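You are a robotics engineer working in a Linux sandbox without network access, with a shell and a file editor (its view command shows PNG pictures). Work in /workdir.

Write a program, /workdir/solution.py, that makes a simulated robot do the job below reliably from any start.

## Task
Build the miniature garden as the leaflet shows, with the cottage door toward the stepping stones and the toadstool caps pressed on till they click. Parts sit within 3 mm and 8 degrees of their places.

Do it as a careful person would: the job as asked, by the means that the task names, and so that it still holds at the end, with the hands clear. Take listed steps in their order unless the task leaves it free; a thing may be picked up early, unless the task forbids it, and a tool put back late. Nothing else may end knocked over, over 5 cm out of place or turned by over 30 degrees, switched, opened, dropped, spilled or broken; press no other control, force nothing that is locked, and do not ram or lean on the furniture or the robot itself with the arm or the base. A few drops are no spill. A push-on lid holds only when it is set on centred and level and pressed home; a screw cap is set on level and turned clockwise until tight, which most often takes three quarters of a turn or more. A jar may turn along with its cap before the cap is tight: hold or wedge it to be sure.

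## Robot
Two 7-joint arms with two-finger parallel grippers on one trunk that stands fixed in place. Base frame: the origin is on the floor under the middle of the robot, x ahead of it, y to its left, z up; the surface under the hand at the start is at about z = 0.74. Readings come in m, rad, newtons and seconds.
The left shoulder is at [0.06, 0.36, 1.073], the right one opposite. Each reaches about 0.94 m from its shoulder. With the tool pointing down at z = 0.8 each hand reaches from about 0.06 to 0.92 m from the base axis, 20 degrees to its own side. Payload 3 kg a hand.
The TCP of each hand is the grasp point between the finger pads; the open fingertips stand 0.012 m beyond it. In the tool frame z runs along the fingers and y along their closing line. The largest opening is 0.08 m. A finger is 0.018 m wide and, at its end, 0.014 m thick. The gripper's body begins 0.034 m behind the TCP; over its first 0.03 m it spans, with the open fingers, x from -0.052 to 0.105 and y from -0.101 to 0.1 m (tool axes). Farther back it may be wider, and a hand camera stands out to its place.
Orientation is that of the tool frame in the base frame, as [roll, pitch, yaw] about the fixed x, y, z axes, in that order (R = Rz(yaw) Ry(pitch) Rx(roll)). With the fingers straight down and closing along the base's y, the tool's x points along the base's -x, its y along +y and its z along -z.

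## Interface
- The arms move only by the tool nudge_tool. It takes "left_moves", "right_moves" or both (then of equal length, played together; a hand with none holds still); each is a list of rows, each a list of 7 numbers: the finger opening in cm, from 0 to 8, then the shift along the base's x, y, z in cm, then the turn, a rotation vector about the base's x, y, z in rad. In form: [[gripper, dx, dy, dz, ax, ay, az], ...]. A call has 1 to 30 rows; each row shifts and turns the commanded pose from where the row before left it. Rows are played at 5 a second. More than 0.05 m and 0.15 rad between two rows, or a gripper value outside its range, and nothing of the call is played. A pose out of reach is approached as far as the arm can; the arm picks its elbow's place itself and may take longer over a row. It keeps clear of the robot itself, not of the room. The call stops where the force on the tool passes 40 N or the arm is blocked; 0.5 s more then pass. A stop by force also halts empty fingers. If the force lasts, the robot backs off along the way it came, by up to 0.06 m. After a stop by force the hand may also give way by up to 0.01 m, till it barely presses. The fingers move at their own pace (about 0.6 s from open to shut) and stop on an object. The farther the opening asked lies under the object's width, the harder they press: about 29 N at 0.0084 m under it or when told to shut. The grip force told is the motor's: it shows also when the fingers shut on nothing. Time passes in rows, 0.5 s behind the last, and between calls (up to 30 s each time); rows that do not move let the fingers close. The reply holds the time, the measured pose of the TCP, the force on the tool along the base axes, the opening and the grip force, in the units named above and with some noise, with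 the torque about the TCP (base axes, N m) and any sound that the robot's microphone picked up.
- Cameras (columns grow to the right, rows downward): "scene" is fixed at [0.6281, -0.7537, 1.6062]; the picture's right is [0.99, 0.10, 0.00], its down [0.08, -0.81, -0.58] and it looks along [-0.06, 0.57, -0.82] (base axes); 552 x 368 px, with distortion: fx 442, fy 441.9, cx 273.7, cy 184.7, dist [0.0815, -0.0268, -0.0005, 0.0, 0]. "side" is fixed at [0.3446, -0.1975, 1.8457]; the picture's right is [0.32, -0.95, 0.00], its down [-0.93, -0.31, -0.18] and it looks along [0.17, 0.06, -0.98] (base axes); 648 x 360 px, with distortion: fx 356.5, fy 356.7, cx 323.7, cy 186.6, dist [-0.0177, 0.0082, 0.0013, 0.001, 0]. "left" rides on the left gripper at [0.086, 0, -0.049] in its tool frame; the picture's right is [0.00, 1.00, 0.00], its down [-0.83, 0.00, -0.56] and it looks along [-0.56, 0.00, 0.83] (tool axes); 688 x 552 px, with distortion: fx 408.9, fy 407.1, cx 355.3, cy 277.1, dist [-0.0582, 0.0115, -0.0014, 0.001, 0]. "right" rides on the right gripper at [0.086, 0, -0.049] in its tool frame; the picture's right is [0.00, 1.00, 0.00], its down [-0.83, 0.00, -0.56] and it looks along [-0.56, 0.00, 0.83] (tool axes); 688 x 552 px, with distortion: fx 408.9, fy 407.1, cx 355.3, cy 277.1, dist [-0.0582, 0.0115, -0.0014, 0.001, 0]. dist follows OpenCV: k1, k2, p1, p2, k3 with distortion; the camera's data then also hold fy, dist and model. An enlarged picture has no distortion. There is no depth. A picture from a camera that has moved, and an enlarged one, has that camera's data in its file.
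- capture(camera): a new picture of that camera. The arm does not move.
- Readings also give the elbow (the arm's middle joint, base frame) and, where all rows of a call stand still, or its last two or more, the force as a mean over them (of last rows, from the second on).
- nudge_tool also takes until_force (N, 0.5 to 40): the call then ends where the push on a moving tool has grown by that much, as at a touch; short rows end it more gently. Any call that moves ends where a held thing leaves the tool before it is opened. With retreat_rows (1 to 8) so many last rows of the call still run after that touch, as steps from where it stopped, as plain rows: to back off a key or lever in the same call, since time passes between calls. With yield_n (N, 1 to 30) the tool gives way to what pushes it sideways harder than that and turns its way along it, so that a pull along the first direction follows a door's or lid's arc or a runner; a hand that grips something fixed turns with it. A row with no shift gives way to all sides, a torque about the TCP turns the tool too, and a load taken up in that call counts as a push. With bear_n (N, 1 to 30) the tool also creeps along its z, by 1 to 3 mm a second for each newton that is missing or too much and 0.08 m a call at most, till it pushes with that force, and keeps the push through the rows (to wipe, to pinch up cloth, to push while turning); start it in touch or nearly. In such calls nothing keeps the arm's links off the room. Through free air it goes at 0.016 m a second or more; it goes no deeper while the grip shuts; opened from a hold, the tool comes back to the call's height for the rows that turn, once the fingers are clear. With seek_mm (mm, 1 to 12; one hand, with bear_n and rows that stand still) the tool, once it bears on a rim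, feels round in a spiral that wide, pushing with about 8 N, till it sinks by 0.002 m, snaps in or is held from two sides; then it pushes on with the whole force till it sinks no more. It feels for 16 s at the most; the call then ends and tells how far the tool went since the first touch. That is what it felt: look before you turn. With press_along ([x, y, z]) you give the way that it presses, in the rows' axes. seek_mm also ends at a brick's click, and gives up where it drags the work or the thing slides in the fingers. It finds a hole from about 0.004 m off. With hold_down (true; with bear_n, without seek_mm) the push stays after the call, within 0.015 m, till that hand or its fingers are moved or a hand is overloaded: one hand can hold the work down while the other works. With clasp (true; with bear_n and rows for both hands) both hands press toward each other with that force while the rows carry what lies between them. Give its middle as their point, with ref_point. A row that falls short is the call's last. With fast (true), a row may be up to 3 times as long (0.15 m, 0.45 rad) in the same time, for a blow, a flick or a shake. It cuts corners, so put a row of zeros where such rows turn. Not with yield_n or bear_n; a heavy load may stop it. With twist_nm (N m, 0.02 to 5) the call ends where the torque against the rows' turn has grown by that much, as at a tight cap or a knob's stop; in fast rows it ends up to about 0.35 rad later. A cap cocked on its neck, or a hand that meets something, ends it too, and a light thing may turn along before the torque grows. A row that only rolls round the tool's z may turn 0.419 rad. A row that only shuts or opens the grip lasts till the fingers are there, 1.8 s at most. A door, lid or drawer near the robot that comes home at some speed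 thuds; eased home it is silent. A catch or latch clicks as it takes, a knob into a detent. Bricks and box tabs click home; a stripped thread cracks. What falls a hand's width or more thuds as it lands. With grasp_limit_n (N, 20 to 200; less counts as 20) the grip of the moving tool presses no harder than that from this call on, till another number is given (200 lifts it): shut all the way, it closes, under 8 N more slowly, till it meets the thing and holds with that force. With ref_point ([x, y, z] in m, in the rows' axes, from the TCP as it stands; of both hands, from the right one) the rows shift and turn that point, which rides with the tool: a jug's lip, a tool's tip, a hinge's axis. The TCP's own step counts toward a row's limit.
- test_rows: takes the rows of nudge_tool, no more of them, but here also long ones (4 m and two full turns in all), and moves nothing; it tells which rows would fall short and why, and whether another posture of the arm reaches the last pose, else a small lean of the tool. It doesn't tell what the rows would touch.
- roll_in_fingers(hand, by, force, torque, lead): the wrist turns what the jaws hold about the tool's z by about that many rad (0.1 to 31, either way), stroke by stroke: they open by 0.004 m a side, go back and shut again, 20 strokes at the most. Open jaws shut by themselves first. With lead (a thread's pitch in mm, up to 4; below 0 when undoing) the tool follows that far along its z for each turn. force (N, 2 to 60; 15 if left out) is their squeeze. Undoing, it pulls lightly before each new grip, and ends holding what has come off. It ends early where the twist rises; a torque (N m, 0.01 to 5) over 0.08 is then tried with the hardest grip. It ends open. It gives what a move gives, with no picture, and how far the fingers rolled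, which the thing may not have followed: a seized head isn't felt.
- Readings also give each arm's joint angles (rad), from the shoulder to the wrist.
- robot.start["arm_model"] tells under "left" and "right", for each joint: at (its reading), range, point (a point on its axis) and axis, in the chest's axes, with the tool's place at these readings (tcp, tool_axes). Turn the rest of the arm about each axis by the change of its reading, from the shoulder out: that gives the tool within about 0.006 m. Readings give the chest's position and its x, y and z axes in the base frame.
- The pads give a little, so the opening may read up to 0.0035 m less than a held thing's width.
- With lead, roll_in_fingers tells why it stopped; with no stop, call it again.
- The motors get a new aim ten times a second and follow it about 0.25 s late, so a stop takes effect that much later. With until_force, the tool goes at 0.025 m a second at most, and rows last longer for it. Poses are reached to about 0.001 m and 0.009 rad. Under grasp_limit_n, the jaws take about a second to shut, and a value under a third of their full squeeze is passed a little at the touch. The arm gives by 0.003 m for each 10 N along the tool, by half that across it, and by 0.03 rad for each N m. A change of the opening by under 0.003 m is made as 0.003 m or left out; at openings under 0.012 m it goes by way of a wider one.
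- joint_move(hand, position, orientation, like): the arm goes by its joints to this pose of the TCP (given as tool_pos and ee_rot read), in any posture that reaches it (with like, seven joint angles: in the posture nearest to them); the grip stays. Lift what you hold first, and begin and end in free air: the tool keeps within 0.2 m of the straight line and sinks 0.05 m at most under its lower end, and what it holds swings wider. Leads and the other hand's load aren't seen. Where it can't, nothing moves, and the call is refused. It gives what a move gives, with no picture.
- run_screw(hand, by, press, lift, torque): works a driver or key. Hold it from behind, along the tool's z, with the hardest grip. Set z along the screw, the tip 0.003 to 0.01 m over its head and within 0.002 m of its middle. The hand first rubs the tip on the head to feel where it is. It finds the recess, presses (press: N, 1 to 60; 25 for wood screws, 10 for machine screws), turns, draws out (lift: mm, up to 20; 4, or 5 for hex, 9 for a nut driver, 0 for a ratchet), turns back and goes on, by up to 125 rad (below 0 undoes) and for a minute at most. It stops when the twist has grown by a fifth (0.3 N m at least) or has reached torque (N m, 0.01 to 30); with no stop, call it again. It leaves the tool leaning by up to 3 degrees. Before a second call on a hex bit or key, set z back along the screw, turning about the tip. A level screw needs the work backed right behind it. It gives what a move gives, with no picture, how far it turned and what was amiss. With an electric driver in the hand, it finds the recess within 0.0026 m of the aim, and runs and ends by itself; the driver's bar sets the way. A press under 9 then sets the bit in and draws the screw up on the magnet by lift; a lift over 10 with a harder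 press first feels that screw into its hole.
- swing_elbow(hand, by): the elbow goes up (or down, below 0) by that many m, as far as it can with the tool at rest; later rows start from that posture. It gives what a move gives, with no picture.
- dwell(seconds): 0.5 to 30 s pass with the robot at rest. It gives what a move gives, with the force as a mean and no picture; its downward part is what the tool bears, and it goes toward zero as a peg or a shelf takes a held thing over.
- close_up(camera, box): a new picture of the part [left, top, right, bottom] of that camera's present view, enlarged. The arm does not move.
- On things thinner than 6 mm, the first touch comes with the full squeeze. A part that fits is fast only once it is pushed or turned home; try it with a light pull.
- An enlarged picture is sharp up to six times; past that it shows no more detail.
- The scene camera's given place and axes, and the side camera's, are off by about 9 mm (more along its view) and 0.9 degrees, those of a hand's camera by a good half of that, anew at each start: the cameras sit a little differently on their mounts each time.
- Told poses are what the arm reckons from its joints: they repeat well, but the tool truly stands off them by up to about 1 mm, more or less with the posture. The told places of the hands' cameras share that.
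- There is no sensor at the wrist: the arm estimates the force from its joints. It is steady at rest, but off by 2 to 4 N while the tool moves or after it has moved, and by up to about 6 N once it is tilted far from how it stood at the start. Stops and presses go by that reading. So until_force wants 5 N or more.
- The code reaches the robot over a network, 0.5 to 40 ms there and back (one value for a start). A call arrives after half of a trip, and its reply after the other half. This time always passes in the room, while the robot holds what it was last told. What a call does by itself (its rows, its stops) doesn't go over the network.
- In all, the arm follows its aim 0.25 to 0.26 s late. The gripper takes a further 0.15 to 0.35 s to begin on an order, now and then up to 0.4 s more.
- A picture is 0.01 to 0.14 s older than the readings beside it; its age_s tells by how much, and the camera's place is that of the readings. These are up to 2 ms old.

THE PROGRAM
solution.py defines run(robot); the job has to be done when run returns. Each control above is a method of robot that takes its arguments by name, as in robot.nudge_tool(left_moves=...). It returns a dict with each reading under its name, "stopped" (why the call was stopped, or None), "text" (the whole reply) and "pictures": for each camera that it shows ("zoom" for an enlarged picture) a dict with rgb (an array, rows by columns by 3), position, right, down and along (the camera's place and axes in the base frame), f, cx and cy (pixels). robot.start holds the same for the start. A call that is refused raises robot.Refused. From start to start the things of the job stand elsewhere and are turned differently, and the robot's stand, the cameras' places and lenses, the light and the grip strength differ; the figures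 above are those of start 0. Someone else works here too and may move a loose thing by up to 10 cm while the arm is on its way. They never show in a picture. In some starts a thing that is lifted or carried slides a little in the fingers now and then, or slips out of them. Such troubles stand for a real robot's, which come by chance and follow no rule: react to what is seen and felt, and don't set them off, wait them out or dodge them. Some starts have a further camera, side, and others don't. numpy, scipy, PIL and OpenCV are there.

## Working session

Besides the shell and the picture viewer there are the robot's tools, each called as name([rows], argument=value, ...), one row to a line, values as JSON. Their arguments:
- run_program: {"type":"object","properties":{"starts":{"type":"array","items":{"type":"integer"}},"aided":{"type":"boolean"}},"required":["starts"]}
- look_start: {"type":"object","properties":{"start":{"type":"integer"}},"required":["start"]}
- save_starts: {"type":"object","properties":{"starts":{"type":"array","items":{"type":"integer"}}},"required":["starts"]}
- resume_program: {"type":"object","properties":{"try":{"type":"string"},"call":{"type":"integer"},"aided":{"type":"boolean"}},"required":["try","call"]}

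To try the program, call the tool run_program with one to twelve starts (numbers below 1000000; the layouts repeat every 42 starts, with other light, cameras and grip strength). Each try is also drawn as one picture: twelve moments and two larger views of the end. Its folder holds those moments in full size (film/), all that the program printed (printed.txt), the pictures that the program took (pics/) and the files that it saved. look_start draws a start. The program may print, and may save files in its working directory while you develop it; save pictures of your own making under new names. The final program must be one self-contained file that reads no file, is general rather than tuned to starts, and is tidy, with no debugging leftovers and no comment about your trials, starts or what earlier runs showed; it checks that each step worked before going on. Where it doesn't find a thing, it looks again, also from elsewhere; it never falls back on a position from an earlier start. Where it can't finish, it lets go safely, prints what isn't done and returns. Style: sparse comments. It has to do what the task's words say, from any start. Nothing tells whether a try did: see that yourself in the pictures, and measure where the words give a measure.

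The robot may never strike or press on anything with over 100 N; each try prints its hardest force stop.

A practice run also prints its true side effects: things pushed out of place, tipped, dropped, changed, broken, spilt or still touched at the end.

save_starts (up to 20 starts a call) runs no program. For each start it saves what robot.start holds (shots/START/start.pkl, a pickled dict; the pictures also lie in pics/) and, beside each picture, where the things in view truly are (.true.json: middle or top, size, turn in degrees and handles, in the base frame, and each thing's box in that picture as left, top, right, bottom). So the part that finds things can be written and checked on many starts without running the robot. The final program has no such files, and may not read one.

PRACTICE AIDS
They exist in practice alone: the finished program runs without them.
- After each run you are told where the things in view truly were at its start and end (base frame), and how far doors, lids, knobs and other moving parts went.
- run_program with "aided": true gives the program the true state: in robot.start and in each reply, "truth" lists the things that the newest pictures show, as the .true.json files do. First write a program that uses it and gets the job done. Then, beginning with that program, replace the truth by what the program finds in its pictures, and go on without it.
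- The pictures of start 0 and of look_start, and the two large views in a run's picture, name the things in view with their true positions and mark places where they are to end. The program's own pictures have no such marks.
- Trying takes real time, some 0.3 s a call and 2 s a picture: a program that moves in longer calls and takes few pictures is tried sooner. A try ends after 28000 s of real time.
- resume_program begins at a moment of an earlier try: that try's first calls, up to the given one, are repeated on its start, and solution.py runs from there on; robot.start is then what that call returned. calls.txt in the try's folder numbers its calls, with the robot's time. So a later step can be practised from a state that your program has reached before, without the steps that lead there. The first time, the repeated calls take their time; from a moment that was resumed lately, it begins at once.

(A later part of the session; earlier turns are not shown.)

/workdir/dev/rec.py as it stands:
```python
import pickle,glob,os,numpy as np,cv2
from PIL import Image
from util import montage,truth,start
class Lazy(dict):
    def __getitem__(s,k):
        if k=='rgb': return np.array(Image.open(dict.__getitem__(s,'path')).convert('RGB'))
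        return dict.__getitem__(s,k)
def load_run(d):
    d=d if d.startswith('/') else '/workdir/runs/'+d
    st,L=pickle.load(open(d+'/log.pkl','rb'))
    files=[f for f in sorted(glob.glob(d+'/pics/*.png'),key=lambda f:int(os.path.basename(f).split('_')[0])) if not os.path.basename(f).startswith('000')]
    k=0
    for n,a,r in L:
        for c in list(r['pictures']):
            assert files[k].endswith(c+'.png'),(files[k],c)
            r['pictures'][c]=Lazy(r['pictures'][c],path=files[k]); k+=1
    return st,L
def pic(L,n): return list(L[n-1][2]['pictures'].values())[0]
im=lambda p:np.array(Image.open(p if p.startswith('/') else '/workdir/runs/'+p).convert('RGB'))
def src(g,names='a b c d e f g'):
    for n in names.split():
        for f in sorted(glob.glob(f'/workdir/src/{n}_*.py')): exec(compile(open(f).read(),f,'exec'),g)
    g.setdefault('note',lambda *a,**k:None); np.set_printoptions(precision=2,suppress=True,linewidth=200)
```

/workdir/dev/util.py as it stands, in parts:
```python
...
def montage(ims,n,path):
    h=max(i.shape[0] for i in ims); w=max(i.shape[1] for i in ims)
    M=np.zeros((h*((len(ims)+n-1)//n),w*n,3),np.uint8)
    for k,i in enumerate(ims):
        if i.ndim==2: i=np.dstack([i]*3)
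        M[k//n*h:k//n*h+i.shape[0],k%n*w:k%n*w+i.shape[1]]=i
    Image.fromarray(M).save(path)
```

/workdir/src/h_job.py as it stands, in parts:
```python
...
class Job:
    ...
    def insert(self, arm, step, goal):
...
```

View /tmp/m.png

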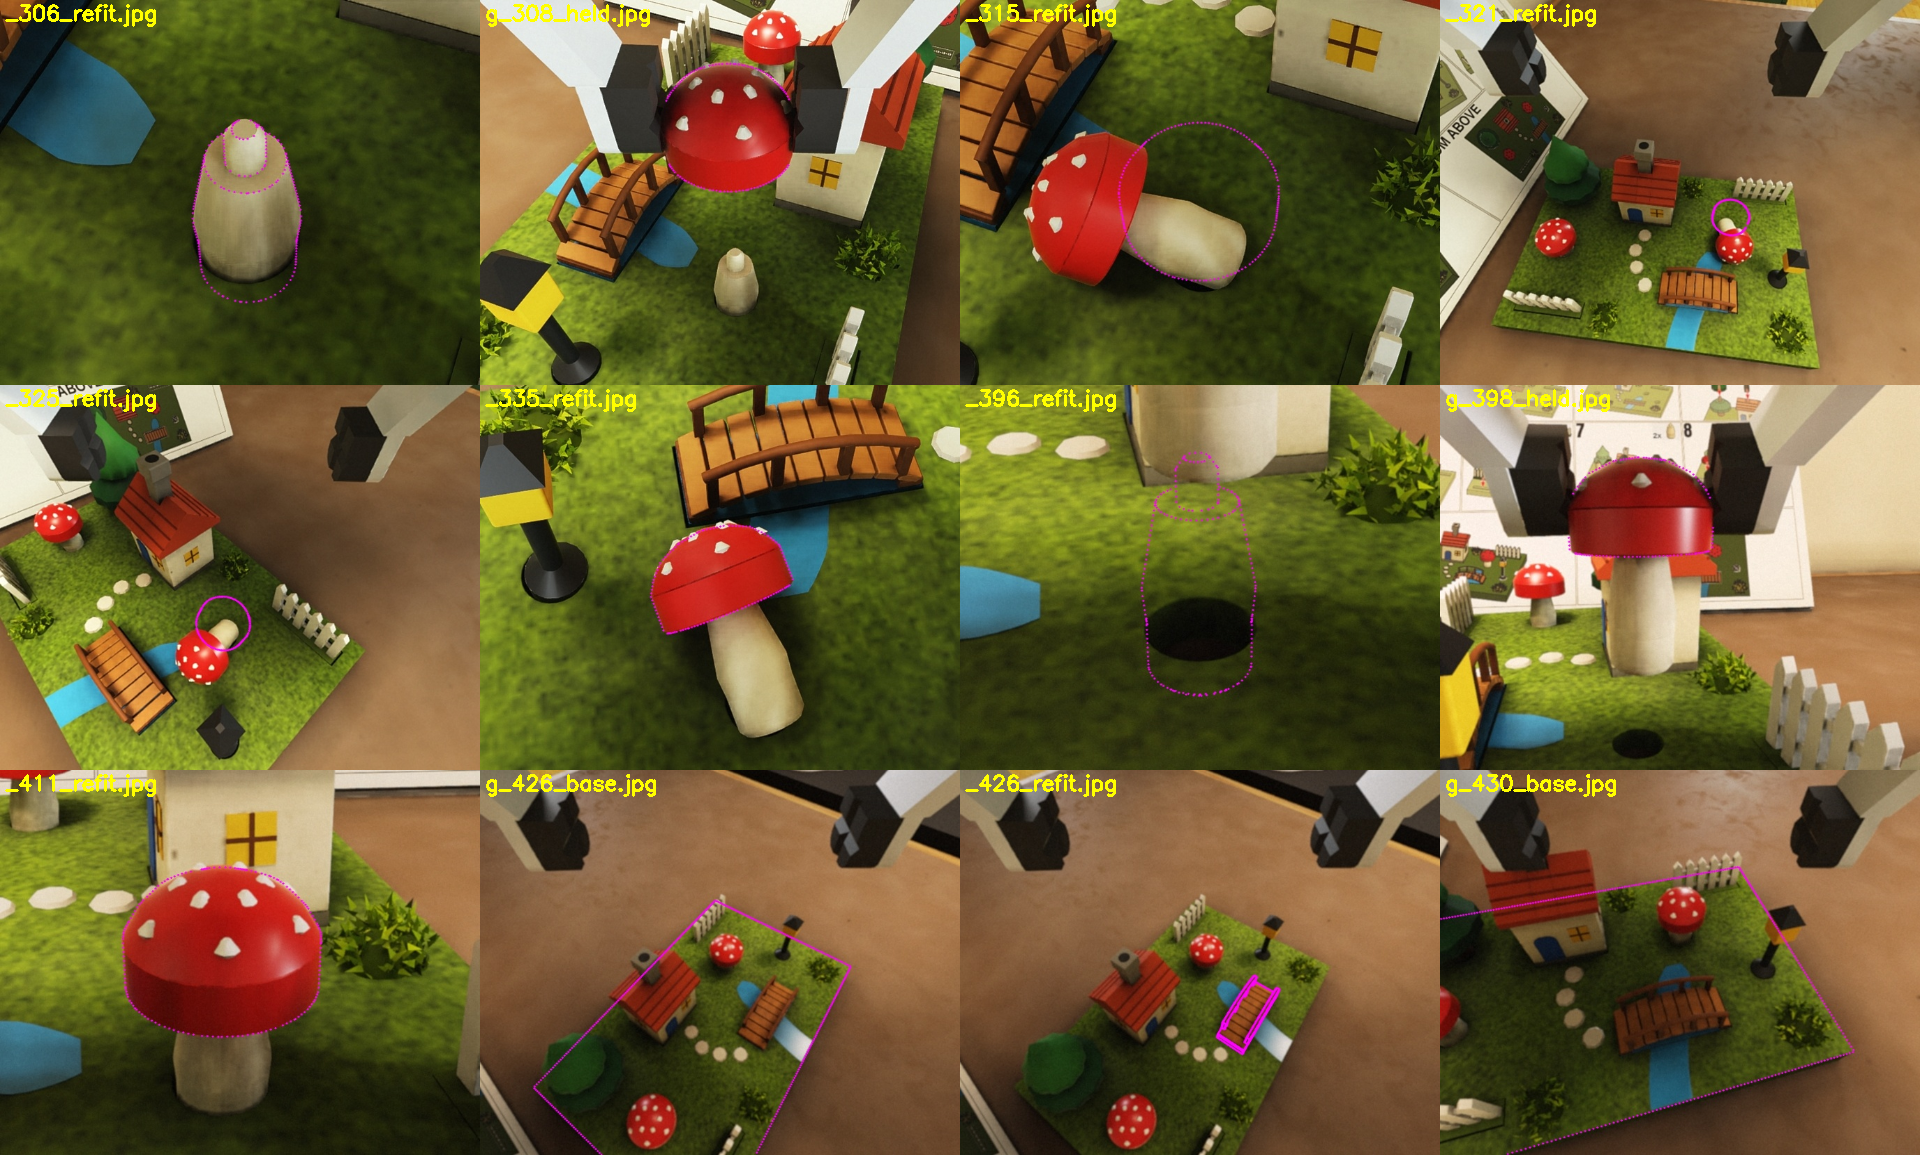

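```bash
cd /workdir; cat src/f_find.py src/e_plan.py
```

```text
# ---------------------------------------------------------------- finding things

# Log colours as red over green, blue over green and brightness; for each material its mean and spread against the mat.
HUES = np.array([[1, 0, 0.4], [-1, -1, 0.4], [0, 1, 0.2]], np.float32)
COLOURS = {"bark": ((0.3, -0.2, -0.65), (0.15, 0.2, 0.8)), "black": ((-0.2, 0.22, -1.0), (0.25, 0.25, 0.7)),
           "blue": ((-0.6, 0.45, -0.6), (0.6, 0.35, 0.9)), "cream": ((-0.13, 0.0, 0.2), (0.14, 0.28, 1.0)),
           "darkfir": ((-0.9, -0.36, -0.65), (0.3, 0.22, 0.6)), "door": ((-0.8, 0.9, -0.6), (0.45, 0.35, 0.8)),
           "fir": ((-0.92, -0.57, -0.45), (0.27, 0.24, 0.7)), "grass": ((-0.4, -0.55, -0.55), (0.17, 0.35, 0.8)),
           "grey": ((-0.1, 0.08, -0.6), (0.12, 0.16, 0.9)), "plank": ((0.19, -0.38, 0.05), (0.14, 0.2, 0.6)),
           "rail": ((0.24, -0.27, -0.2), (0.17, 0.25, 0.7)), "red": ((1.1, 0.19, -0.15), (0.65, 0.2, 0.8)),
           "stone": ((-0.17, 0.18, 0.3), (0.09, 0.13, 0.6)), "tile": ((0.64, -0.3, -0.15), (0.28, 0.2, 0.6)),
           "lawn": ((-0.4, -0.82, -0.2), (0.17, 0.45, 1.2)),
           "white": ((-0.19, 0.15, 0.4), (0.12, 0.2, 0.6)), "yellow": ((-0.03, -0.8, 0.1), (0.22, 0.55, 0.7))}


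class Ground:
    """A map of the table, in square cells."""
    CELL = 3.0
    XY = np.stack(np.meshgrid(np.arange(180, 1200, CELL), np.arange(-800, 880, CELL), indexing="ij"), -1)

    @classmethod
    def level(cls, z):
        return np.dstack([cls.XY, np.full(cls.XY.shape[:2], z)])

    @classmethod
    def holds(cls, mask, points):
        i, j = np.moveaxis(np.clip((points[..., :2] - cls.XY[0, 0]) / cls.CELL, 0, np.subtract(mask.shape, 1)).astype(int), -1, 0)
        return mask[i, j]

    @staticmethod
    def shifts(reach, step):
        side = np.arange(-reach, reach + 0.1, step)
        return np.array(list(itertools.product(side, side, [0])))

    @classmethod
    def mean(cls, views, images, known, z, doubt):
        """The mean of what the views show at this height; cells that few of them see tend to zero."""
        sums = sum(view.sample(np.dstack([image * mask, mask]).astype(np.float32), view.project(cls.level(z)),
                               cv2.BORDER_CONSTANT) for view, image, mask in zip(views, images, known))
        return sums[..., 0] / (sums[..., 1] + doubt)

    @classmethod
    def locate(cls, chart, pattern, reach, yaws, z):
        """The pose at which a pattern, given as a function of x and y, best fits the chart, and how well."""
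        side = np.arange(-round(reach / cls.CELL), round(reach / cls.CELL) + 1) * cls.CELL
        square, best = np.stack(np.meshgrid(side, side, indexing="ij"), -1), (-np.inf, None)
        for yaw in yaws:
            kernel = pattern(*np.moveaxis(square @ turn(UP * yaw)[:2, :2], -1, 0)).astype(np.float32)
            score = cv2.filter2D(chart, -1, kernel / abs(kernel).sum(), borderType=cv2.BORDER_CONSTANT)
            if score.max() > best[0]:
                best = score.max(), pose((*cls.XY.reshape(-1, 2)[score.argmax()], z), yaw=yaw)
        return best[::-1]


def lawn_pattern(x, y):
    gaps = [(abs(x - u) < a / 2) & (abs(y - v) < b / 2) for u, v, a, b in SLOTS]
    gaps += [np.hypot(x - u, y - v) < 8 for u, v in HOLES + STONES]
    out = np.maximum(abs(x) - 130, abs(y) - 85)
    return np.where(np.any(gaps, 0), -3, np.where(out < 0, 1, -1.5 * (out < 22)))


def find_base(view, table, near=None):
    """The base's rough pose in one view, or None."""
    green = np.where(np.log(cv2.GaussianBlur(view.rgb.astype(np.float32), (0, 0), 1.5) + 8) @ (-0.5, 1.35, -0.85) > 0.45, 1, -1)
    chart = Ground.mean([view], [green], [view.valid & ~view.covered(view.blockers, 5)], table + LAWN, 0.01)
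    yaws = np.arange(0, 360, 5) if near is None else deg(yaw_of(near)) + np.arange(-4, 5, 2)
    T, score = Ground.locate(chart, lawn_pattern, 185, rad(yaws), table)
    note("lawn", T[:3, 3], deg(yaw_of(T)), score)
    return T if score > (0.6 if near is None else 0.3) else None


def spot_base(view, table, near):
    """Where the base appears to be in the view of a camera that is not yet calibrated, or None."""
    rough = find_base(view, table, near)
    if rough is None or norm(rough[:3, 3] - near[:3, 3]) > 45:
        return None
    guesses = [shifted(rough, unit(rough[:3, 3] - view.eye) * depth) for depth in (0, -14, 14)]
    T, share = max((fit([view], lawn_edges(), T, T[:3, 3], 130, (3, 3, 4, 0.002, 0.002, 0.015)) for T in guesses),
                   key=lambda result: result[1])
    return T if share > 0.5 else None


class Survey:
    """A view from high above, with each pixel's colour taken relative to the table mat round it."""

    def __init__(self, view, table, usable=None):
        self.view, size = view, tuple(map(int, view.size))
        self.known = view.valid & ~view.covered(view.blockers, 6) & (True if usable is None else usable)
        colour = np.log(cv2.GaussianBlur(view.rgb.astype(np.float32), (0, 0), 0.7) + 8) @ HUES
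        x, y, _ = np.moveaxis(view.on_level(view.pixels(), table), -1, 0)
        mat = self.known & ((x > 280) & (x < 800) & (y > -600) & (y < 450) | (usable is not None)) & (colour[..., 0] > 0.05)
        ground = np.median(colour[mat if mat.sum() > 3000 else view.valid], axis=0)
        for width, sigma in (((0.09, 0.12, 1.2), 10), ((0.05, 0.07, 0.35), 6), ((0.04, 0.06, 0.2), 4)):
            weight = (self.known & (norm((colour - ground) / width, axis=2) < 1)).astype(np.float32)
            sums = cv2.resize(np.dstack([colour * weight[..., None], weight]), None, None, 0.25, 0.25, cv2.INTER_AREA)
            sums = cv2.GaussianBlur(sums, (0, 0), sigma) + 0.01 * cv2.GaussianBlur(sums, (0, 0), 30) + 1e-5 * sums.mean((0, 1))
            ground = cv2.resize(sums[..., :3] / (sums[..., 3:] + 1e-12), size).astype(np.float32)
        self.colour = colour - ground
        self.odd = np.clip(norm(self.colour / (0.065, 0.1, 0.9), axis=2) * 1.5 - 1, 0, 1).astype(np.float32)


def match(colour, mean, spread):
    return np.exp(-0.5 * (((colour - mean) / spread) ** 2).sum(-1))


def find_leaflets(surveys, table):
    """The poses of the garden's leaflet and of one to its left, by their white feet."""
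    def pattern(length):
        def weights(x, y):
            along, ends = (y > 0) & (y < length), (abs(y) < 18) | (abs(y - 420) < 18) & (length == 420)
            return (abs(x) < 18) * along * np.sign(x) + (abs(x - 30) < 30) * ends * (2 * along - 1)
        return weights

    white = [s.odd * match(s.colour, (-0.2, 0.15, 0.7), (0.15, 0.25, 0.8)) > 0.4 for s in surveys]
    chart = Ground.mean([s.view for s in surveys], white, [s.known for s in surveys], table + 3, 0.3)
    x, y = np.moveaxis(Ground.XY, -1, 0)
    window, found = (x < 980) & (y < 400), []
    for length in (420, 150):
        T, score = Ground.locate(np.float32(chart * window), pattern(length), length + 25, rad(np.arange(-12, 13)), table)
        note("leaflet", T[:3, 3], deg(yaw_of(T)), score)
        if score < 0.12:
            break
        found.append(T @ pose((0, 210, 0)))
        window = (abs(x - T[0, 3] - 10) < 100) & (y > T[1, 3] + 520)
    return found


def find_mat(surveys, table):
    """The cells within the outline of the mat."""
    chart = Ground.mean([s.view for s in surveys], [1 - s.odd for s in surveys], [s.known for s in surveys], table, 0.1)
    solid = cv2.morphologyEx((chart > 0.6).astype(np.uint8), cv2.MORPH_OPEN, np.ones((9, 9)))
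    _, labels, stats, _ = cv2.connectedComponentsWithStats(solid)
    hull = cv2.convexHull(cv2.findNonZero((labels == 1 + stats[1:, cv2.CC_STAT_AREA].argmax()).astype(np.uint8)))
    return cv2.fillConvexPoly(np.zeros_like(solid), hull, 1) > 0


def find_clutter(surveys, table, allowed):
    """Clouds of points that fill whatever else stands on the table."""
    views, odd, known = zip(*((s.view, s.odd, s.known) for s in surveys))
    heights = table + np.arange(4, 125, 8)
    solid = np.array([(Ground.mean(views, odd, known, z, 0.3) > 0.73) & allowed for z in heights])
    labels = label(binary_opening(solid, np.ones((1, 3, 3))))[0]
    skins = (np.nonzero((labels == n) & ~binary_erosion(labels == n)) for n in np.setdiff1d(labels[0], [0]))
    return [np.c_[Ground.XY[i, j], heights[k] + 4][(i + j) % 2 == 0] for k, i, j in skins]


def likeness(surveys, kind, T, shifts=np.zeros((1, 3))):
    """How well the views agree in outline and colour with a part at T, for each of its shifts: from 0 to 1."""
    shape, centre = kind.shape, carry(T, kind.shape.middle)
    means, spreads = np.array([COLOURS[m] for m in shape.materials], np.float32).transpose(1, 0, 2)
    agree, total = np.zeros(len(shifts)), 0.2
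    for survey in surveys:
        view = survey.view
        outer = view.project(carry(T, shape.points))
        step = np.sqrt(np.ptp(outer, axis=0).prod() / 350)
        rim = 2 + 3 * step
        grid = np.stack(np.meshgrid(*map(np.arange, outer.min(0) - rim, outer.max(0) + rim, (step, step))), -1)
        solid = shape.cast(carry(inv(T), view.eye), view.rays(grid).reshape(-1, 3) @ T[:3, :3])[1]
        away = cv2.distanceTransform((solid < 0).reshape(grid.shape[:2]).astype(np.uint8), cv2.DIST_L2, 3).ravel() * step
        used = (solid >= 0) | (away < rim + step / 2) & (away > 2 + step / 2)
        at = grid.reshape(-1, 2)[used] + (view.project(centre + shifts) - view.project(centre))[:, None]
        u, v = np.moveaxis(np.clip(np.rint(at), 0, view.size - 1).astype(int), -1, 0)
        known, odd, solid = survey.known[v, u] & view.inside(at), survey.odd[v, u], solid[used]
        inner = solid >= 0
        same = match(survey.colour[v[:, inner], u[:, inner]], means[solid[inner]], spreads[solid[inner]])
        agree = agree + ((known * odd)[:, inner] * (0.1 + 0.9 * np.minimum(1.5 * same, 1))).sum(1) / inner.sum()
        total = total + (known * np.where(inner, 1, odd)).sum(1) / inner.sum()
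    return agree / total


def best_views(surveys, point, count):
    def badness(survey):
        pixel = survey.view.project(point)
        if not survey.view.inside(pixel, 5) or not survey.known[int(pixel[1]), int(pixel[0])]:
            return np.inf
        return norm(point - survey.view.eye) * (1 + norm(pixel / survey.view.size - 0.5))

    return [s for s in sorted(surveys, key=badness)[:count] if np.isfinite(badness(s))]


def spots(surveys, kind, z, allowed):
    """Places where the colours of a kind gather at this height, the likeliest first."""
    blur = 0.3 * kind.span / Ground.CELL
    colours = np.float32([COLOURS[m] for m in set(kind.shape.materials)])
    images = [s.odd * (0.2 + 0.8 * np.max([match(s.colour, *c) for c in colours], 0)) for s in surveys]
    chart = Ground.mean([s.view for s in surveys], images, [s.known for s in surveys], z, 0.5)
    chart = (cv2.GaussianBlur(chart, (0, 0), blur) - 0.7 * cv2.GaussianBlur(chart, (0, 0), 3 * blur)) * allowed
    for _ in range(40):
        if chart.max() < 0.04:
            break
        xy = Ground.XY.reshape(-1, 2)[chart.argmax()]
        chart[norm(Ground.XY - xy, axis=2) < kind.span + 6] = 0
        yield xy


def examine(surveys, kind, rests, place):
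    """The best pose of a kind near a place on a level floor, with a score from 0 to 2."""
    def search(seen, poses, reach, step):
        shifts = Ground.shifts(reach, step)
        scores = np.array([likeness(seen, kind, T, shifts) for T in poses])
        k, j = np.unravel_index(scores.argmax(), scores.shape)
        return scores.max(), shifted(poses[k], shifts[j])

    near = best_views(surveys, place + UP * 15, 4)
    if not near:
        return 0, None
    poses = [pose(place, yaw=yaw) @ T for T in rests
             for yaw in np.arange(0, 2 * np.pi if tilt_of(T) % np.pi > 0.1 else max(kind.period, 0.1), rad(15))]
    reach = 3 * round(kind.span / 9 + 1)
    score, T = search(near[:3], poses, reach, 3)
    moved = (carry(T, kind.shape.middle) - place) * (1, 1, 0)
    if score > 0.25 and norm(moved) > 0.7 * reach:
        score, T = search(near[:3], [shifted(P, moved) for P in poses], reach, 3)
    if score < 0.33:
        return score, T
    poses = [twisted(T, np.r_[0, 0, 0, UP * rad(yaw)], carry(T, kind.shape.middle)) for yaw in (0, -5, 5)]
    score, T = search(near, poses, 3, 1)
    T, share = fit([s.view for s in near], kind.edges, T, carry(T, kind.shape.middle), kind.shape.radius, kind.play(T, 1))
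    return score + share, T


def loosen(surveys, kind, T, rng):
    """The best pose near T of a part that may lean on something, with a score from 0 to 2."""
    near, results = best_views(surveys, carry(T, kind.shape.middle), 3), [(0, T)]
    shifts = np.array(list(itertools.product((-1, 0, 1), repeat=3)))
    for start in (T, pose(carry(T, kind.shape.middle) - kind.shape.middle, yaw=yaw_of(T))) if near else ():
        best, score = start, 0
        for size in np.geomspace(0.4, 0.04, 90):
            trial = twisted(best, np.r_[0, 0, 0, rng.normal(0, size, 3)], carry(best, kind.shape.middle))
            scores = likeness(near, kind, trial, shifts * 10 * size)
            if scores.max() > score:
                best, score = shifted(trial, shifts[scores.argmax()] * 10 * size), scores.max()
        for _ in range(2):
            best, share = fit([s.view for s in near], kind.edges, best, carry(best, kind.shape.middle), kind.shape.radius,
                              (0.8, 0.8, 0.8, 0.07, 0.07, 0.07))
        results.append((likeness(near, kind, best)[0] + share, best))
    return max(results, key=lambda result: result[0])


def door_shows(survey, T, others):
    """Whether the cottage at T has its door where it should be, or None if that part of its wall cannot be seen."""
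    view, points = survey.view, carry(T, list(itertools.product((-14, -10, -6), [-20.7], (17, 23, 29))))
    pixels = view.project(points)
    seen = view.inside(pixels) & view.unhidden(points, others) & (unit(points - view.eye) @ T[:3, 1] > 0.2)
    if seen.sum() < 5:
        return None
    u, v = pixels[seen].astype(int).T
    note("door colour", np.median(survey.colour[v, u], axis=0))
    return np.median(survey.colour[v, u] @ (-1, 1, 0)) > 0.8


# ---------------------------------------------------------------- clearance and grasps

LEANING = 0.55  # The tilt up to which a part still counts as standing.


class Room:
    """What the hand must keep off: a cloud of points, a level floor, the garden's base and the wall.

    leeway is added to all clearances, so that a plan under way is not given up over a small correction.
    """

    def __init__(self, floor, wall, base, clouds, leeway):
        self.floor, self.wall, self.base, self.leeway = floor, wall, base, leeway
        self.cloud = np.vstack([*clouds, carry(base, BASE_CLOUD)]).astype(np.float32)
        self.tree = cKDTree(self.cloud)

    def height(self, points):
        slab = (abs(carry(inv(self.base), points) - SLAB.middle) - SLAB.high + SLAB.middle).max(-1)
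        return np.minimum(np.minimum(points[..., 2] - self.floor, slab), self.wall - points[..., 0])

    def gap(self, tools, opening):
        """For each tool pose the gap under the fingertips."""
        return self.height(fingertips(tools, opening)).min(1)

    def clearance(self, tool, opening, boxes):
        room = min(60, self.height(carry(tool, corners(boxes))).min())
        near = self.tree.query_ball_point(carry(tool, (15, 0, -100)), 185)
        return min(room, hand_distance(carry(inv(tool), self.cloud[near]), opening, boxes)) if near else room

    def judge(self, chain, tools, opening, load=None):
        """Room round hand and arm, gap under the fingertips and slack of the joints, for each tool pose."""
        tools, opening = np.array(tools), np.broadcast_to(opening, len(tools))
        q, slack = chain.solve(tools)
        room, gap, ok = np.full(len(tools), -1.0), self.gap(tools, opening), slack > 0
        if ok.any():
            boxes = chain.body if load is None else np.vstack([chain.body, [load]])
            room[ok] = [self.clearance(tool, width, boxes) for tool, width in zip(tools[ok], opening[ok])]
            balls = chain.balls(q[ok])
            free = np.minimum(self.tree.query(balls, distance_upper_bound=120)[0], self.height(balls)).min(1) - 55
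            room[ok] = np.minimum(room[ok], free) + self.leeway
        return room, gap, slack

    def route(self, arm, goal, opening):
        """Poses that lead the arm to the goal through free air, or None."""
        start, chain, load = arm.aim, arm.chain, arm.load()
        ends, gaps, slacks = self.judge(chain, [start, goal], opening, load)
        ends, hub = np.minimum(ends, gaps), np.array([480, 200 * arm.sign, 0])

        def raised(T, z):
            return shifted(T, UP * max(0, z - T[2, 3]))

        for z, through_hub in [(0, False), (0.1, False), *itertools.product((870, 930, 1000, 1070), (False, True))]:
            z = max(start[2, 3], goal[2, 3]) if z == 0.1 else z
            stops = [start, raised(start, z), raised(goal, z), goal]
            if through_hub:
                stops[2:2] = [pose(hub + UP * z, T[:3, :3]) for T in (start, goal)]
            legs = [chain.between(a, b, 15, 0.065) for a, b in zip(stops, stops[1:]) if norm(a - b) > 1e-6] or [[goal]]
            poses = np.array(sum(legs, []))
            away = norm(poses[:, None, :3, 3] - [start[:3, 3], goal[:3, 3]], axis=2)
            room, gap, slack = self.judge(chain, poses, opening, load)
            need = np.minimum((ends - 1.5 + 0.15 * away).min(1), 18)
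            if ((np.minimum(room, gap) > need) & (slack > min(0, slacks[0] - 0.01)) | (away[:, 0] < 50) & (slacks[0] <= 0)).all():
                return [T for leg in legs for T in leg[::-2][::-1] + leg[-1:]][:-1]
        return None


class Grasp:
    """The tool's pose in a part's frame; grasps of one family differ only by a symmetry of the part.

    A grasp without a family is a pinch: it may turn and push the part, and has a way in of its own, given as
    offsets from the tool's pose, from the inside out.
    """

    def __init__(self, tool, width, cost, family, opening=None):
        self.tool, self.width, self.cost, self.family, self.way = tool, width, cost, family, None
        self.opening = min(max(width + 10, 16), 80) if opening is None else opening
        self.release = max(width + 6, 14) if opening is None else 80


def sunk(pitch):
    """How far the fingertips reach below the middle of the pads."""
    return 8.4 * abs(np.cos(pitch)) + 8 * abs(np.sin(pitch))


def grasps_of(room, part):
    """The grasps with the pads flat on the part that keep the fingertips off what it stands or lies on."""
    found, lies = [], tilt_of(part.T) > LEANING
    for directions, width, height, lowest, shifts, penalty in part.kind.grips:
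        level = [d for d in directions if abs(part.T[2, :2] @ (np.cos(rad(d)), np.sin(rad(d)))) < (0.15 if lies else 0.36)]
        for direction, pitch, shift in itertools.product(level, range(-180, 180, 5 if lies else 10), shifts):
            R = hand_rot(rad(direction - 90), rad(pitch))
            slant = deg(np.arccos(np.clip(-part.T[2, :3] @ R[:, 2], -1, 1)))
            if slant < 65:
                pads = turn(UP * rad(direction - 90)) @ (shift, 0, max(height, lowest + sunk(rad(pitch))))
                cost = penalty + (slant / 25) ** 2 + slant / 30 + abs(shift) / 20 + 10 * abs(part.T[2, :3] @ R[:, 1])
                family = (width, height, pitch, shift, direction % round(deg(part.kind.period)) if part.kind.keyed else 0)
                grasp = Grasp(pose(pads - PAD_AHEAD * R[:, 2], R), width, cost, family)
                lift = max(0, 1.7 - room.gap([part.T @ grasp.tool], grasp.opening)[0])
                grasp.tool = shifted(grasp.tool, lift * part.T[2, :3])
                if lift < 9 and box_distance(carry(inv(grasp.tool), part.kind.cloud).T, BODY).min() > 4:
                    found.append(grasp)
    return found


def pinches_of(room, chain, part, rng):
    """Level grasps from any side, off the middle too, for a part that stands where no proper grasp fits."""
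    kind, count = part.kind, 12000
    points = carry(part.T, kind.cloud)
    floor, top = points[:, 2].min(), points[:, 2].max()
    yaw, pitch, shift, aside, height = rng.uniform((-np.pi, -0.8, -5, -1, -0.5), (np.pi, 1.15, 5, 1, 1), (count, 5)).T
    lowest = floor + sunk(pitch) + 2
    pads = carry(part.T, kind.shape.middle + rng.uniform(-0.35, 0.35, (count, 3)) * (kind.shape.high - kind.shape.low))
    pads += np.c_[np.cos(yaw), np.sin(yaw), 0 * yaw] * shift[:, None]
    pads[:, 2] = np.maximum(lowest, lowest + (top - 2 - lowest) * height)
    tools = np.array([pose(p, hand_rot(a, b)) @ pose(-PAD_AHEAD * UP) for p, a, b in zip(pads, yaw, pitch)])
    face = np.array(list(itertools.product(np.linspace(-7.5, 7.5, 6), [0], PAD_AHEAD + np.linspace(-7.5, 7.5, 6))))
    for k in np.nonzero(chain.solve(tools)[1] > 0)[0]:
        tool, sides, normals = inv(part.T) @ tools[k], [], []
        for sign in (-1, 1):
            eye = carry(tool, (0, 1e4 * sign, 0))
            depth, _, normal = kind.shape.cast(eye, unit(carry(tool, face) - eye))
            sides.append(sign * (1e4 - depth.min()))
            normals.append(part.T[:3, :3] @ normal[depth.argmin()])
        width = sides[1] - sides[0]
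        if 3 < width < 70 and normals[0] @ normals[1] < -0.75 and max(normals[0][2], normals[1][2]) < 0.25:
            push = aside[k] * (70 - width) / 2 * (height[k] < 0)
            tool = tool @ pose((0, np.mean(sides) + push, 0))
            local, opening = carry(inv(tool), kind.cloud), width + 10 + 2 * abs(push)
            if hand_distance(local, opening, chain.body) > 3:
                lever = norm(carry(inv(tool), kind.weight)[[0, 2]] - (0, PAD_AHEAD))
                cost = abs(push) / 8 + 3 * np.arccos(min(normals[1] @ tools[k, :3, 1], 1)) + lever / 10 + 20 / np.isfinite(depth).sum()
                yield Grasp(tool, width, cost, None, opening)


def standoff(tool, rise):
    """Where the hand stops to look, short of a pose that it will come down on."""
    return shifted(tool, UP * rise - 30 * tool[:3, 2])


def tightness(free, gap, slack):
    return np.where((free > 2) & (gap > 1), np.maximum(0, 10 - free) / 4 + np.maximum(0, 0.25 - slack) * 2, np.inf)


def prices(room, chain, tools, openings, rise):
    """What it costs to come down on each tool pose, counting tight places; infinite where it cannot be done."""
    tools, cost = np.array(tools), np.zeros(len(tools))
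    openings = np.broadcast_to(openings, len(tools))
    for weight, at in ((2, tools), (1, [shifted(t, UP * rise / 2) for t in tools]), (1, [standoff(t, rise) for t in tools])):
        ok = np.nonzero(np.isfinite(cost))[0]
        if len(ok):
            cost[ok] += weight * tightness(*room.judge(chain, np.array(at)[ok], openings[ok]))
    return cost


def way_price(room, chain, part, grasp, way):
    """What it costs to come to a grasp along the way."""
    stops = [shifted(part.T @ grasp.tool, offset) for offset in [0, *way]]
    poses = [stops[0], *(T for a, b in zip(stops, stops[1:]) for T in chain.between(a, b, 10, 1))]
    if min(hand_distance(carry(inv(T) @ part.T, part.kind.cloud), grasp.opening, chain.body) for T in poses) < 2:
        return np.inf
    return 4 * tightness(*room.judge(chain, poses, grasp.opening)).max()


def ways_in(tool):
    back, side = -tool[:3, 2], tool[:3, 1]
    for last, first in itertools.product((back * 45, UP * 35, back * 25, UP * 16), (back, UP, side, -side)):
        yield [last / 2, last, last + 100 * first]


def passing(room, giver, taker, kind, tool, opening):
    """How a part with a tool at this pose in its frame can go to the other hand: cost, pose in the air and new grasp."""
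    away = [tool @ pose(-UP * d) for d in (0, 10, 20)]
    hand, ways = hand_cloud(opening, giver.body + (-3, 3)), []
    hand = np.vstack([carry(tool, hand), *(carry(T, hand[hand[:, 2] > -20]) for T in away[1:])])
    if min(hand_distance(carry(inv(T), kind.cloud), opening, giver.body) for T in away) > 1:
        for grasp in sorted(grasps_of(room, Part(kind, pose(UP * 2000))), key=lambda grasp: grasp.cost)[:400]:
            free, facing = np.inf, -tool[:3, 2] @ grasp.tool[:3, 2]
            for d in (0, 10, 20, 40):
                if free > 2.5 and facing < 0.8:
                    free = min(free, hand_distance(carry(inv(grasp.tool @ pose(-UP * d)), hand), grasp.opening, taker.body))
            if 2.5 < free < np.inf and hand_distance(carry(inv(grasp.tool), hand), grasp.width, taker.body) > 1:
                ways.append((grasp.cost + max(0, 6 - free) + 6 * max(facing, 0), grasp))
            if len(ways) == 60:
                break
    leans = [Rotation.from_euler("yxz", a, degrees=True).as_matrix()
             for a in itertools.product((20, 40, 55), (-8, 0, 8), (-20, 0, 20))]
    for cost, grasp in sorted(ways, key=lambda way: way[0])[:30]:
        one, other = tool[:3, 2], grasp.tool[:3, 2]
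        y, z = unit(other - one) * np.sign(giver.shoulder[1]), -unit(other + one)
        poses = np.array([pose((x, 0, 940), R @ [np.cross(y, z), y, z]) for R in leans for x in (480, 560, 640)])
        tools = [(chain, poses @ T @ pose(-UP * d)) for chain, T in ((giver, tool), (taker, grasp.tool)) for d in (0, 70)]
        slack = np.min([np.minimum(chain.solve(T)[1], -2 * T[:, 2, 2]) for chain, T in tools], axis=0)
        if slack.max() > 0.2:
            return cost + 10 * max(0, 0.4 - slack.max()), poses[slack.argmax()], grasp
    return np.inf, None, None


def resting(kind, tool, opening, attitude):
    """The pose nearest to the attitude in which a hand can leave a part on the floor z = 0, and how far it leans."""
    for lean in rad(sorted(range(-120, 121, 4), key=abs)):
        T = pose(rot=attitude @ turn(tool[:3, 1] * lean))
        T[2, 3] = -carry(T, kind.shape.points)[:, 2].min()
        drop = max(0, 1.5 - fingertips([T @ tool], opening)[..., 2].min(), 5 - carry(T @ tool, corners(BODY))[:, 2].min())
        if drop < 3:
            return shifted(T, UP * drop), abs(lean)
    return T, np.inf
```

```bash
cd /workdir; cp -r src /tmp/src_016; python3 - <<'E'
import sys; sys.path.insert(0,'dev')
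from rec import *
st,L=load_run('016_start53')
for n in (310,311,312,313,314):
    print(n,{k:(np.round(v,3).tolist() if k.endswith('moves') else v) for k,v in L[n-1][1].items()}); print(L[n-1][2]['text'][:400].replace('\n',' | '))
E
cat > solution.py <<'E'
import numpy as np
def show(robot,tag):
    r=robot.close_up(camera="right",box=[200,150,510,420])
    th=r["truth"]; th=th["things"] if isinstance(th,dict) else th
    print(tag,[(t["name"][-4:],t["centre"],t["tilt"]) for t in th if "toad" in t["name"] and t["centre"][0]<0.65])
def run(robot):
    show(robot,"start")
    for k in range(6):
        r=robot.nudge_tool(right_moves=[[3.8,0,0,0.4,0,0,0]])
        print(r["right_tool_pos"],r["right_ft_force"],r["right_opening"])
        show(robot,k)
E
```

```text
310 {'right_moves': [[0.0, -0.0, -0.003, -0.18, -0.0, -0.0, -0.0], [0.0, -0.0, -0.003, -0.18, -0.0, -0.0, -0.0], [0.0, -0.0, -0.003, -0.18, -0.0, -0.0, -0.0], [0.0, -0.0, -0.003, -0.18, -0.0, -0.0, -0.0], [0.0, -0.0, -0.003, -0.18, -0.0, -0.0, -0.0], [0.0, -0.0, -0.003, -0.18, -0.0, -0.0, -0.0], [0.0, -0.0, -0.003, -0.18, -0.0, -0.0, -0.0], [0.0, -0.0, -0.003, -0.18, -0.0, -0.0, -0.0]], 'until_force': 10}
time_s: 658.0 | left_tool_pos: [0.5997, 0.5599, 1.1007] | left_ee_rot: [3.136, -0.002, -3.14] | left_ft_force: [-0.3, 0.5, 0.6] | left_torque: [-0.13, 0.0, 0.07] | left_opening: 0.0597 | left_grip_force: 0.0 | left_joint angles: [-0.628, 0.066, 0.281, 1.913, -0.024, 1.166, -0.335] | left_elbow: [0.1539, 0.3998, 1.383] | right_tool_pos: [0.5981, -0.1359, 0.7934] | right_ee_rot: [-3.136, 0.013, -2.681] | right_ft_force: 
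311 {'right_moves': [[0.0, -0.014, -0.015, -0.125, -0.0, 0.0, 0.0], [0.0, -0.014, -0.015, -0.125, -0.0, 0.0, 0.0], [0.0, -0.014, -0.015, -0.125, -0.0, 0.0, 0.0], [0.0, -0.014, -0.015, -0.125, -0.0, 0.0, 0.0]], 'until_force': 20}
time_s: 659.4 | left_tool_pos: [0.5995, 0.5599, 1.1008] | left_ee_rot: [3.136, -0.002, -3.14] | left_ft_force: [-0.4, 0.6, 0.5] | left_torque: [-0.13, 0.0, 0.07] | left_opening: 0.0597 | left_grip_force: 0.1 | left_joint angles: [-0.628, 0.066, 0.281, 1.913, -0.026, 1.166, -0.335] | left_elbow: [0.1539, 0.3998, 1.383] | right_tool_pos: [0.5982, -0.1362, 0.7924] | right_ee_rot: [-3.136, 0.014, -2.681] | right_ft_force: 
312 {'right_moves': [[0.0, 0.159, 0.133, 0.89, 0.002, -0.005, 0.003], [0.0, 0.0, 0.0, 0.0, 0.0, -0.0, 0.0]]}
time_s: 660.3 | left_tool_pos: [0.5999, 0.5599, 1.1006] | left_ee_rot: [3.136, -0.002, -3.14] | left_ft_force: [-0.6, 0.7, 0.8] | left_torque: [-0.12, -0.01, 0.06] | left_opening: 0.0597 | left_grip_force: 0.0 | left_joint angles: [-0.628, 0.066, 0.281, 1.913, -0.026, 1.166, -0.335] | left_elbow: [0.1539, 0.3998, 1.383] | right_tool_pos: [0.598, -0.1362, 0.7928] | right_ee_rot: [-3.136, 0.012, -2.681] | right_ft_force:
313 {'right_moves': [[3.8, 0.0, 0.0, 0.0, 0.0, 0.0, 0.0], [3.8, 0.0, 0.0, 0.0, 0.0, 0.0, 0.0], [3.8, 0.0, 0.0, 0.0, 0.0, 0.0, 0.0], [3.8, 0.0, 0.0, 0.0, 0.0, 0.0, 0.0], [3.8, 0.0, 0.0, 0.0, 0.0, 0.0, 0.0]]}
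time_s: 662.0 | left_tool_pos: [0.5999, 0.5599, 1.1006] | left_ee_rot: [3.136, -0.002, -3.14] | left_ft_force: [-0.5, 0.7, 0.7] | left_mean force: [-0.62, 0.8, 0.73] | left_torque: [-0.13, -0.01, 0.06] | left_opening: 0.0597 | left_grip_force: 0.0 | left_joint angles: [-0.628, 0.066, 0.281, 1.913, -0.024, 1.166, -0.335] | left_elbow: [0.1539, 0.3998, 1.383] | right_tool_pos: [0.598, -0.1362, 0.7927] | right_ee_rot: [-3
314 {'right_moves': [[3.8, 0.0, 0.0, 0.5, -0.0, 0.0, -0.0], [3.8, 0.0, 0.0, 0.5, 0.0, 0.0, 0.0], [3.8, 0.0, 0.0, 0.5, 0.0, 0.0, 0.0], [3.8, 0.0, 0.0, 0.5, 0.0, 0.0, 0.0], [3.8, 0.0, 0.0, 0.5, 0.0, 0.0, 0.0], [3.8, 0.0, 0.0, 0.0, 0.0, -0.0, 0.0], [3.8, -0.006, -0.0, 0.587, -0.0, 0.0, -0.0], [3.8, -0.006, -0.0, 0.587, -0.0, 0.0, 0.0], [3.8, -0.006, -0.0, 0.587, -0.0, 0.0, 0.0], [3.8, -0.006, -0.0, 0.587, 0.0, 0.0, 0.0], [3.8, -0.006, -0.0, 0.587, 0.0, 0.0, 0.0], [3.8, -0.006, -0.0, 0.587, -0.0, 0.0, 0.0], [3.8, -0.006, -0.0, 0.587, -0.0, 0.0, 0.0], [3.8, -0.006, -0.0, 0.587, 0.0, 0.0, 0.0], [3.8, 0.0, 0.0, 0.0, 0.0, -0.0, -0.0]]}
time_s: 665.5 | left_tool_pos: [0.5999, 0.5599, 1.1006] | left_ee_rot: [3.136, -0.002, -3.14] | left_ft_force: [-0.8, 0.7, -0.3] | left_torque: [-0.17, -0.01, 0.08] | left_opening: 0.0597 | left_grip_force: 0.0 | left_joint angles: [-0.628, 0.066, 0.281, 1.913, -0.024, 1.166, -0.335] | left_elbow: [0.1539, 0.3998, 1.383] | right_tool_pos: [0.598, -0.1359, 0.865] | right_ee_rot: [-3.136, 0.014, -2.681] | right_ft_force:
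```

resume_program(try="016_start53", call=313, aided=true)

```text
start 53: the program ran to its end; ended at 667 s after 13 calls; force stops 0; side effects: none; picture: runs/017_start53/film.png
truly, at the start (base frame, m): garden base middle [0.653, -0.109, 0.752], turned -174.0 degrees; cottage middle [0.577, 0.064, 0.766], turned -72.0 degrees; footbridge middle [0.538, -0.471, 0.758], turned -71.0 degrees; picket fence middle [0.641, -0.39, 0.758], turned 68.0 degrees; picket fence middle [0.47, -0.119, 0.758], turned 94.0 degrees; fir trunk middle [0.674, 0.1, 0.774], turned -76.0 degrees; toadstool stem middle [0.712, -0.256, 0.757], turned -88.0 degrees; toadstool stem middle [0.696, -0.351, 0.757], turned -91.0 degrees; lamp post middle [0.624, 0.123, 0.773], turned -123.0 degrees; cottage roof middle [0.624, 0.194, 0.755], turned -115.0 degrees; chimney middle [0.407, 0.083, 0.759], turned -114.0 degrees; lower fir tier middle [0.424, 0.001, 0.752], turned 47.0 degrees; fir top middle [0.605, 0.309, 0.761], turned -164.0 degrees; toadstool cap middle [0.761, -0.425, 0.749], turned 144.0 degrees; toadstool cap middle [0.842, -0.428, 0.749], turned -149.0 degrees; plant cup middle [0.635, 0.402, 0.773], turned -90.0 degrees
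truly, at the end (base frame, m): garden base middle [0.653, -0.109, 0.752], turned -174.0 degrees; cottage middle [0.677, -0.147, 0.776], turned -175.0 degrees; footbridge middle [0.615, -0.072, 0.768], turned -174.0 degrees; picket fence middle [0.569, -0.184, 0.768], turned 6.0 degrees; picket fence middle [0.734, -0.035, 0.768], turned 6.0 degrees; fir trunk middle [0.752, -0.144, 0.784], turned -98.0 degrees; toadstool stem middle [0.598, -0.137, 0.767], turned 178.0 degrees; toadstool stem middle [0.743, -0.084, 0.767], turned -20.0 degrees; lamp post middle [0.548, -0.1, 0.783], turned -174.0 degrees; cottage roof middle [0.677, -0.147, 0.81], turned 5.0 degrees; chimney middle [0.678, -0.147, 0.829], turned -175.0 degrees; lower fir tier middle [0.753, -0.144, 0.792], turned 8.0 degrees; fir top middle [0.753, -0.144, 0.825], turned 56.0 degrees; toadstool cap middle [0.743, -0.084, 0.788], turned -140.0 degrees; toadstool cap middle [0.598, -0.137, 0.788], turned 43.0 degrees; leaflet middle [0.914, -0.102, 0.873], turned -91.0 degrees
start [('stem', [0.599, -0.138, 0.769], 5), (' cap', [0.6, -0.139, 0.789], 4)]
[0.5985, -0.1356, 0.7969] [-0.8, 0.6, -1.0] 0.0376
0 [('stem', [0.599, -0.138, 0.773], 4), (' cap', [0.6, -0.139, 0.793], 4)]
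[0.5986, -0.1359, 0.8004] [0.2, -0.3, -1.3] 0.0376
1 [('stem', [0.598, -0.137, 0.767], 0), (' cap', [0.598, -0.137, 0.788], 0)]
[0.5986, -0.1359, 0.8042] [-0.3, 0.4, -1.4] 0.0376
2 [('stem', [0.598, -0.137, 0.767], 0), (' cap', [0.598, -0.137, 0.788], 0)]
[0.5984, -0.1359, 0.8089] [-0.4, 0.5, -0.5] 0.0376
3 [('stem', [0.598, -0.137, 0.767], 0), (' cap', [0.598, -0.137, 0.788], 0)]
[0.5983, -0.136, 0.8126] [0.3, 0.0, -1.1] 0.0376
4 [('stem', [0.598, -0.137, 0.767], 0), (' cap', [0.598, -0.137, 0.788], 0)]
[0.5983, -0.1361, 0.8162] [0.0, 0.3, -1.7] 0.0376
5 [('stem', [0.598, -0.137, 0.767], 0), (' cap', [0.598, -0.137, 0.788], 0)]
```

```bash
cd /workdir/dev; ls ../runs/017_start53/pics; python3 -c "
from rec import *
import glob
fs=sorted(glob.glob('../runs/017_start53/pics/*zoom.png'))[:3]
montage([im(os.path.abspath(f))[::-1,::-1] for f in fs],3,'/tmp/m.png')
"
```

```text
356_zoom.json
356_zoom.png
358_zoom.json
358_zoom.png
360_zoom.json
360_zoom.png
362_zoom.json
362_zoom.png
364_zoom.json
364_zoom.png
366_zoom.json
366_zoom.png
368_zoom.json
368_zoom.png
```

View /tmp/m.png

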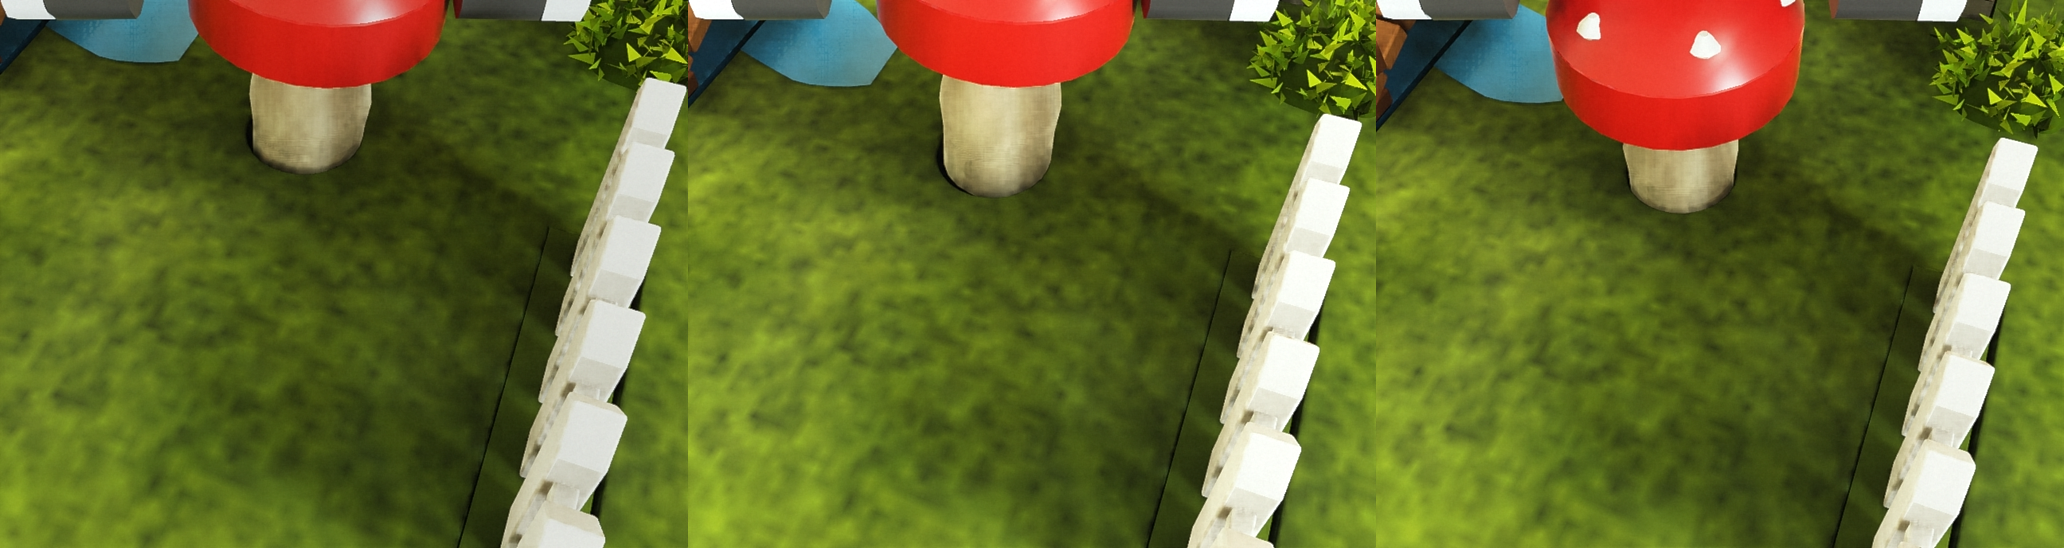

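```bash
cd /workdir; cat > solution.py <<'E'
import numpy as np
def show(robot,tag):
    r=robot.close_up(camera="right",box=[250,280,460,450])
    th=r["truth"]; th=th["things"] if isinstance(th,dict) else th
    print(tag,[(t["name"][-4:],t["centre"],t["tilt"]) for t in th if "toad" in t["name"] and t["centre"][0]<0.65])
def run(robot):
    show(robot,"start")
    for row in ([3.8,0,0,0,0,0,0],[4.2,0,0,0,0,0,0],[4.6,0,0,0,0,0,0],[4.6,0,0,0.4,0,0,0],[4.6,0,0,0.4,0,0,0]):
        r=robot.nudge_tool(right_moves=[row,[row[0],0,0,0,0,0,0]])
        print(r["right_tool_pos"],r["right_ft_force"],r["right_opening"])
        show(robot,row)
E
```

```text
(no output)
```

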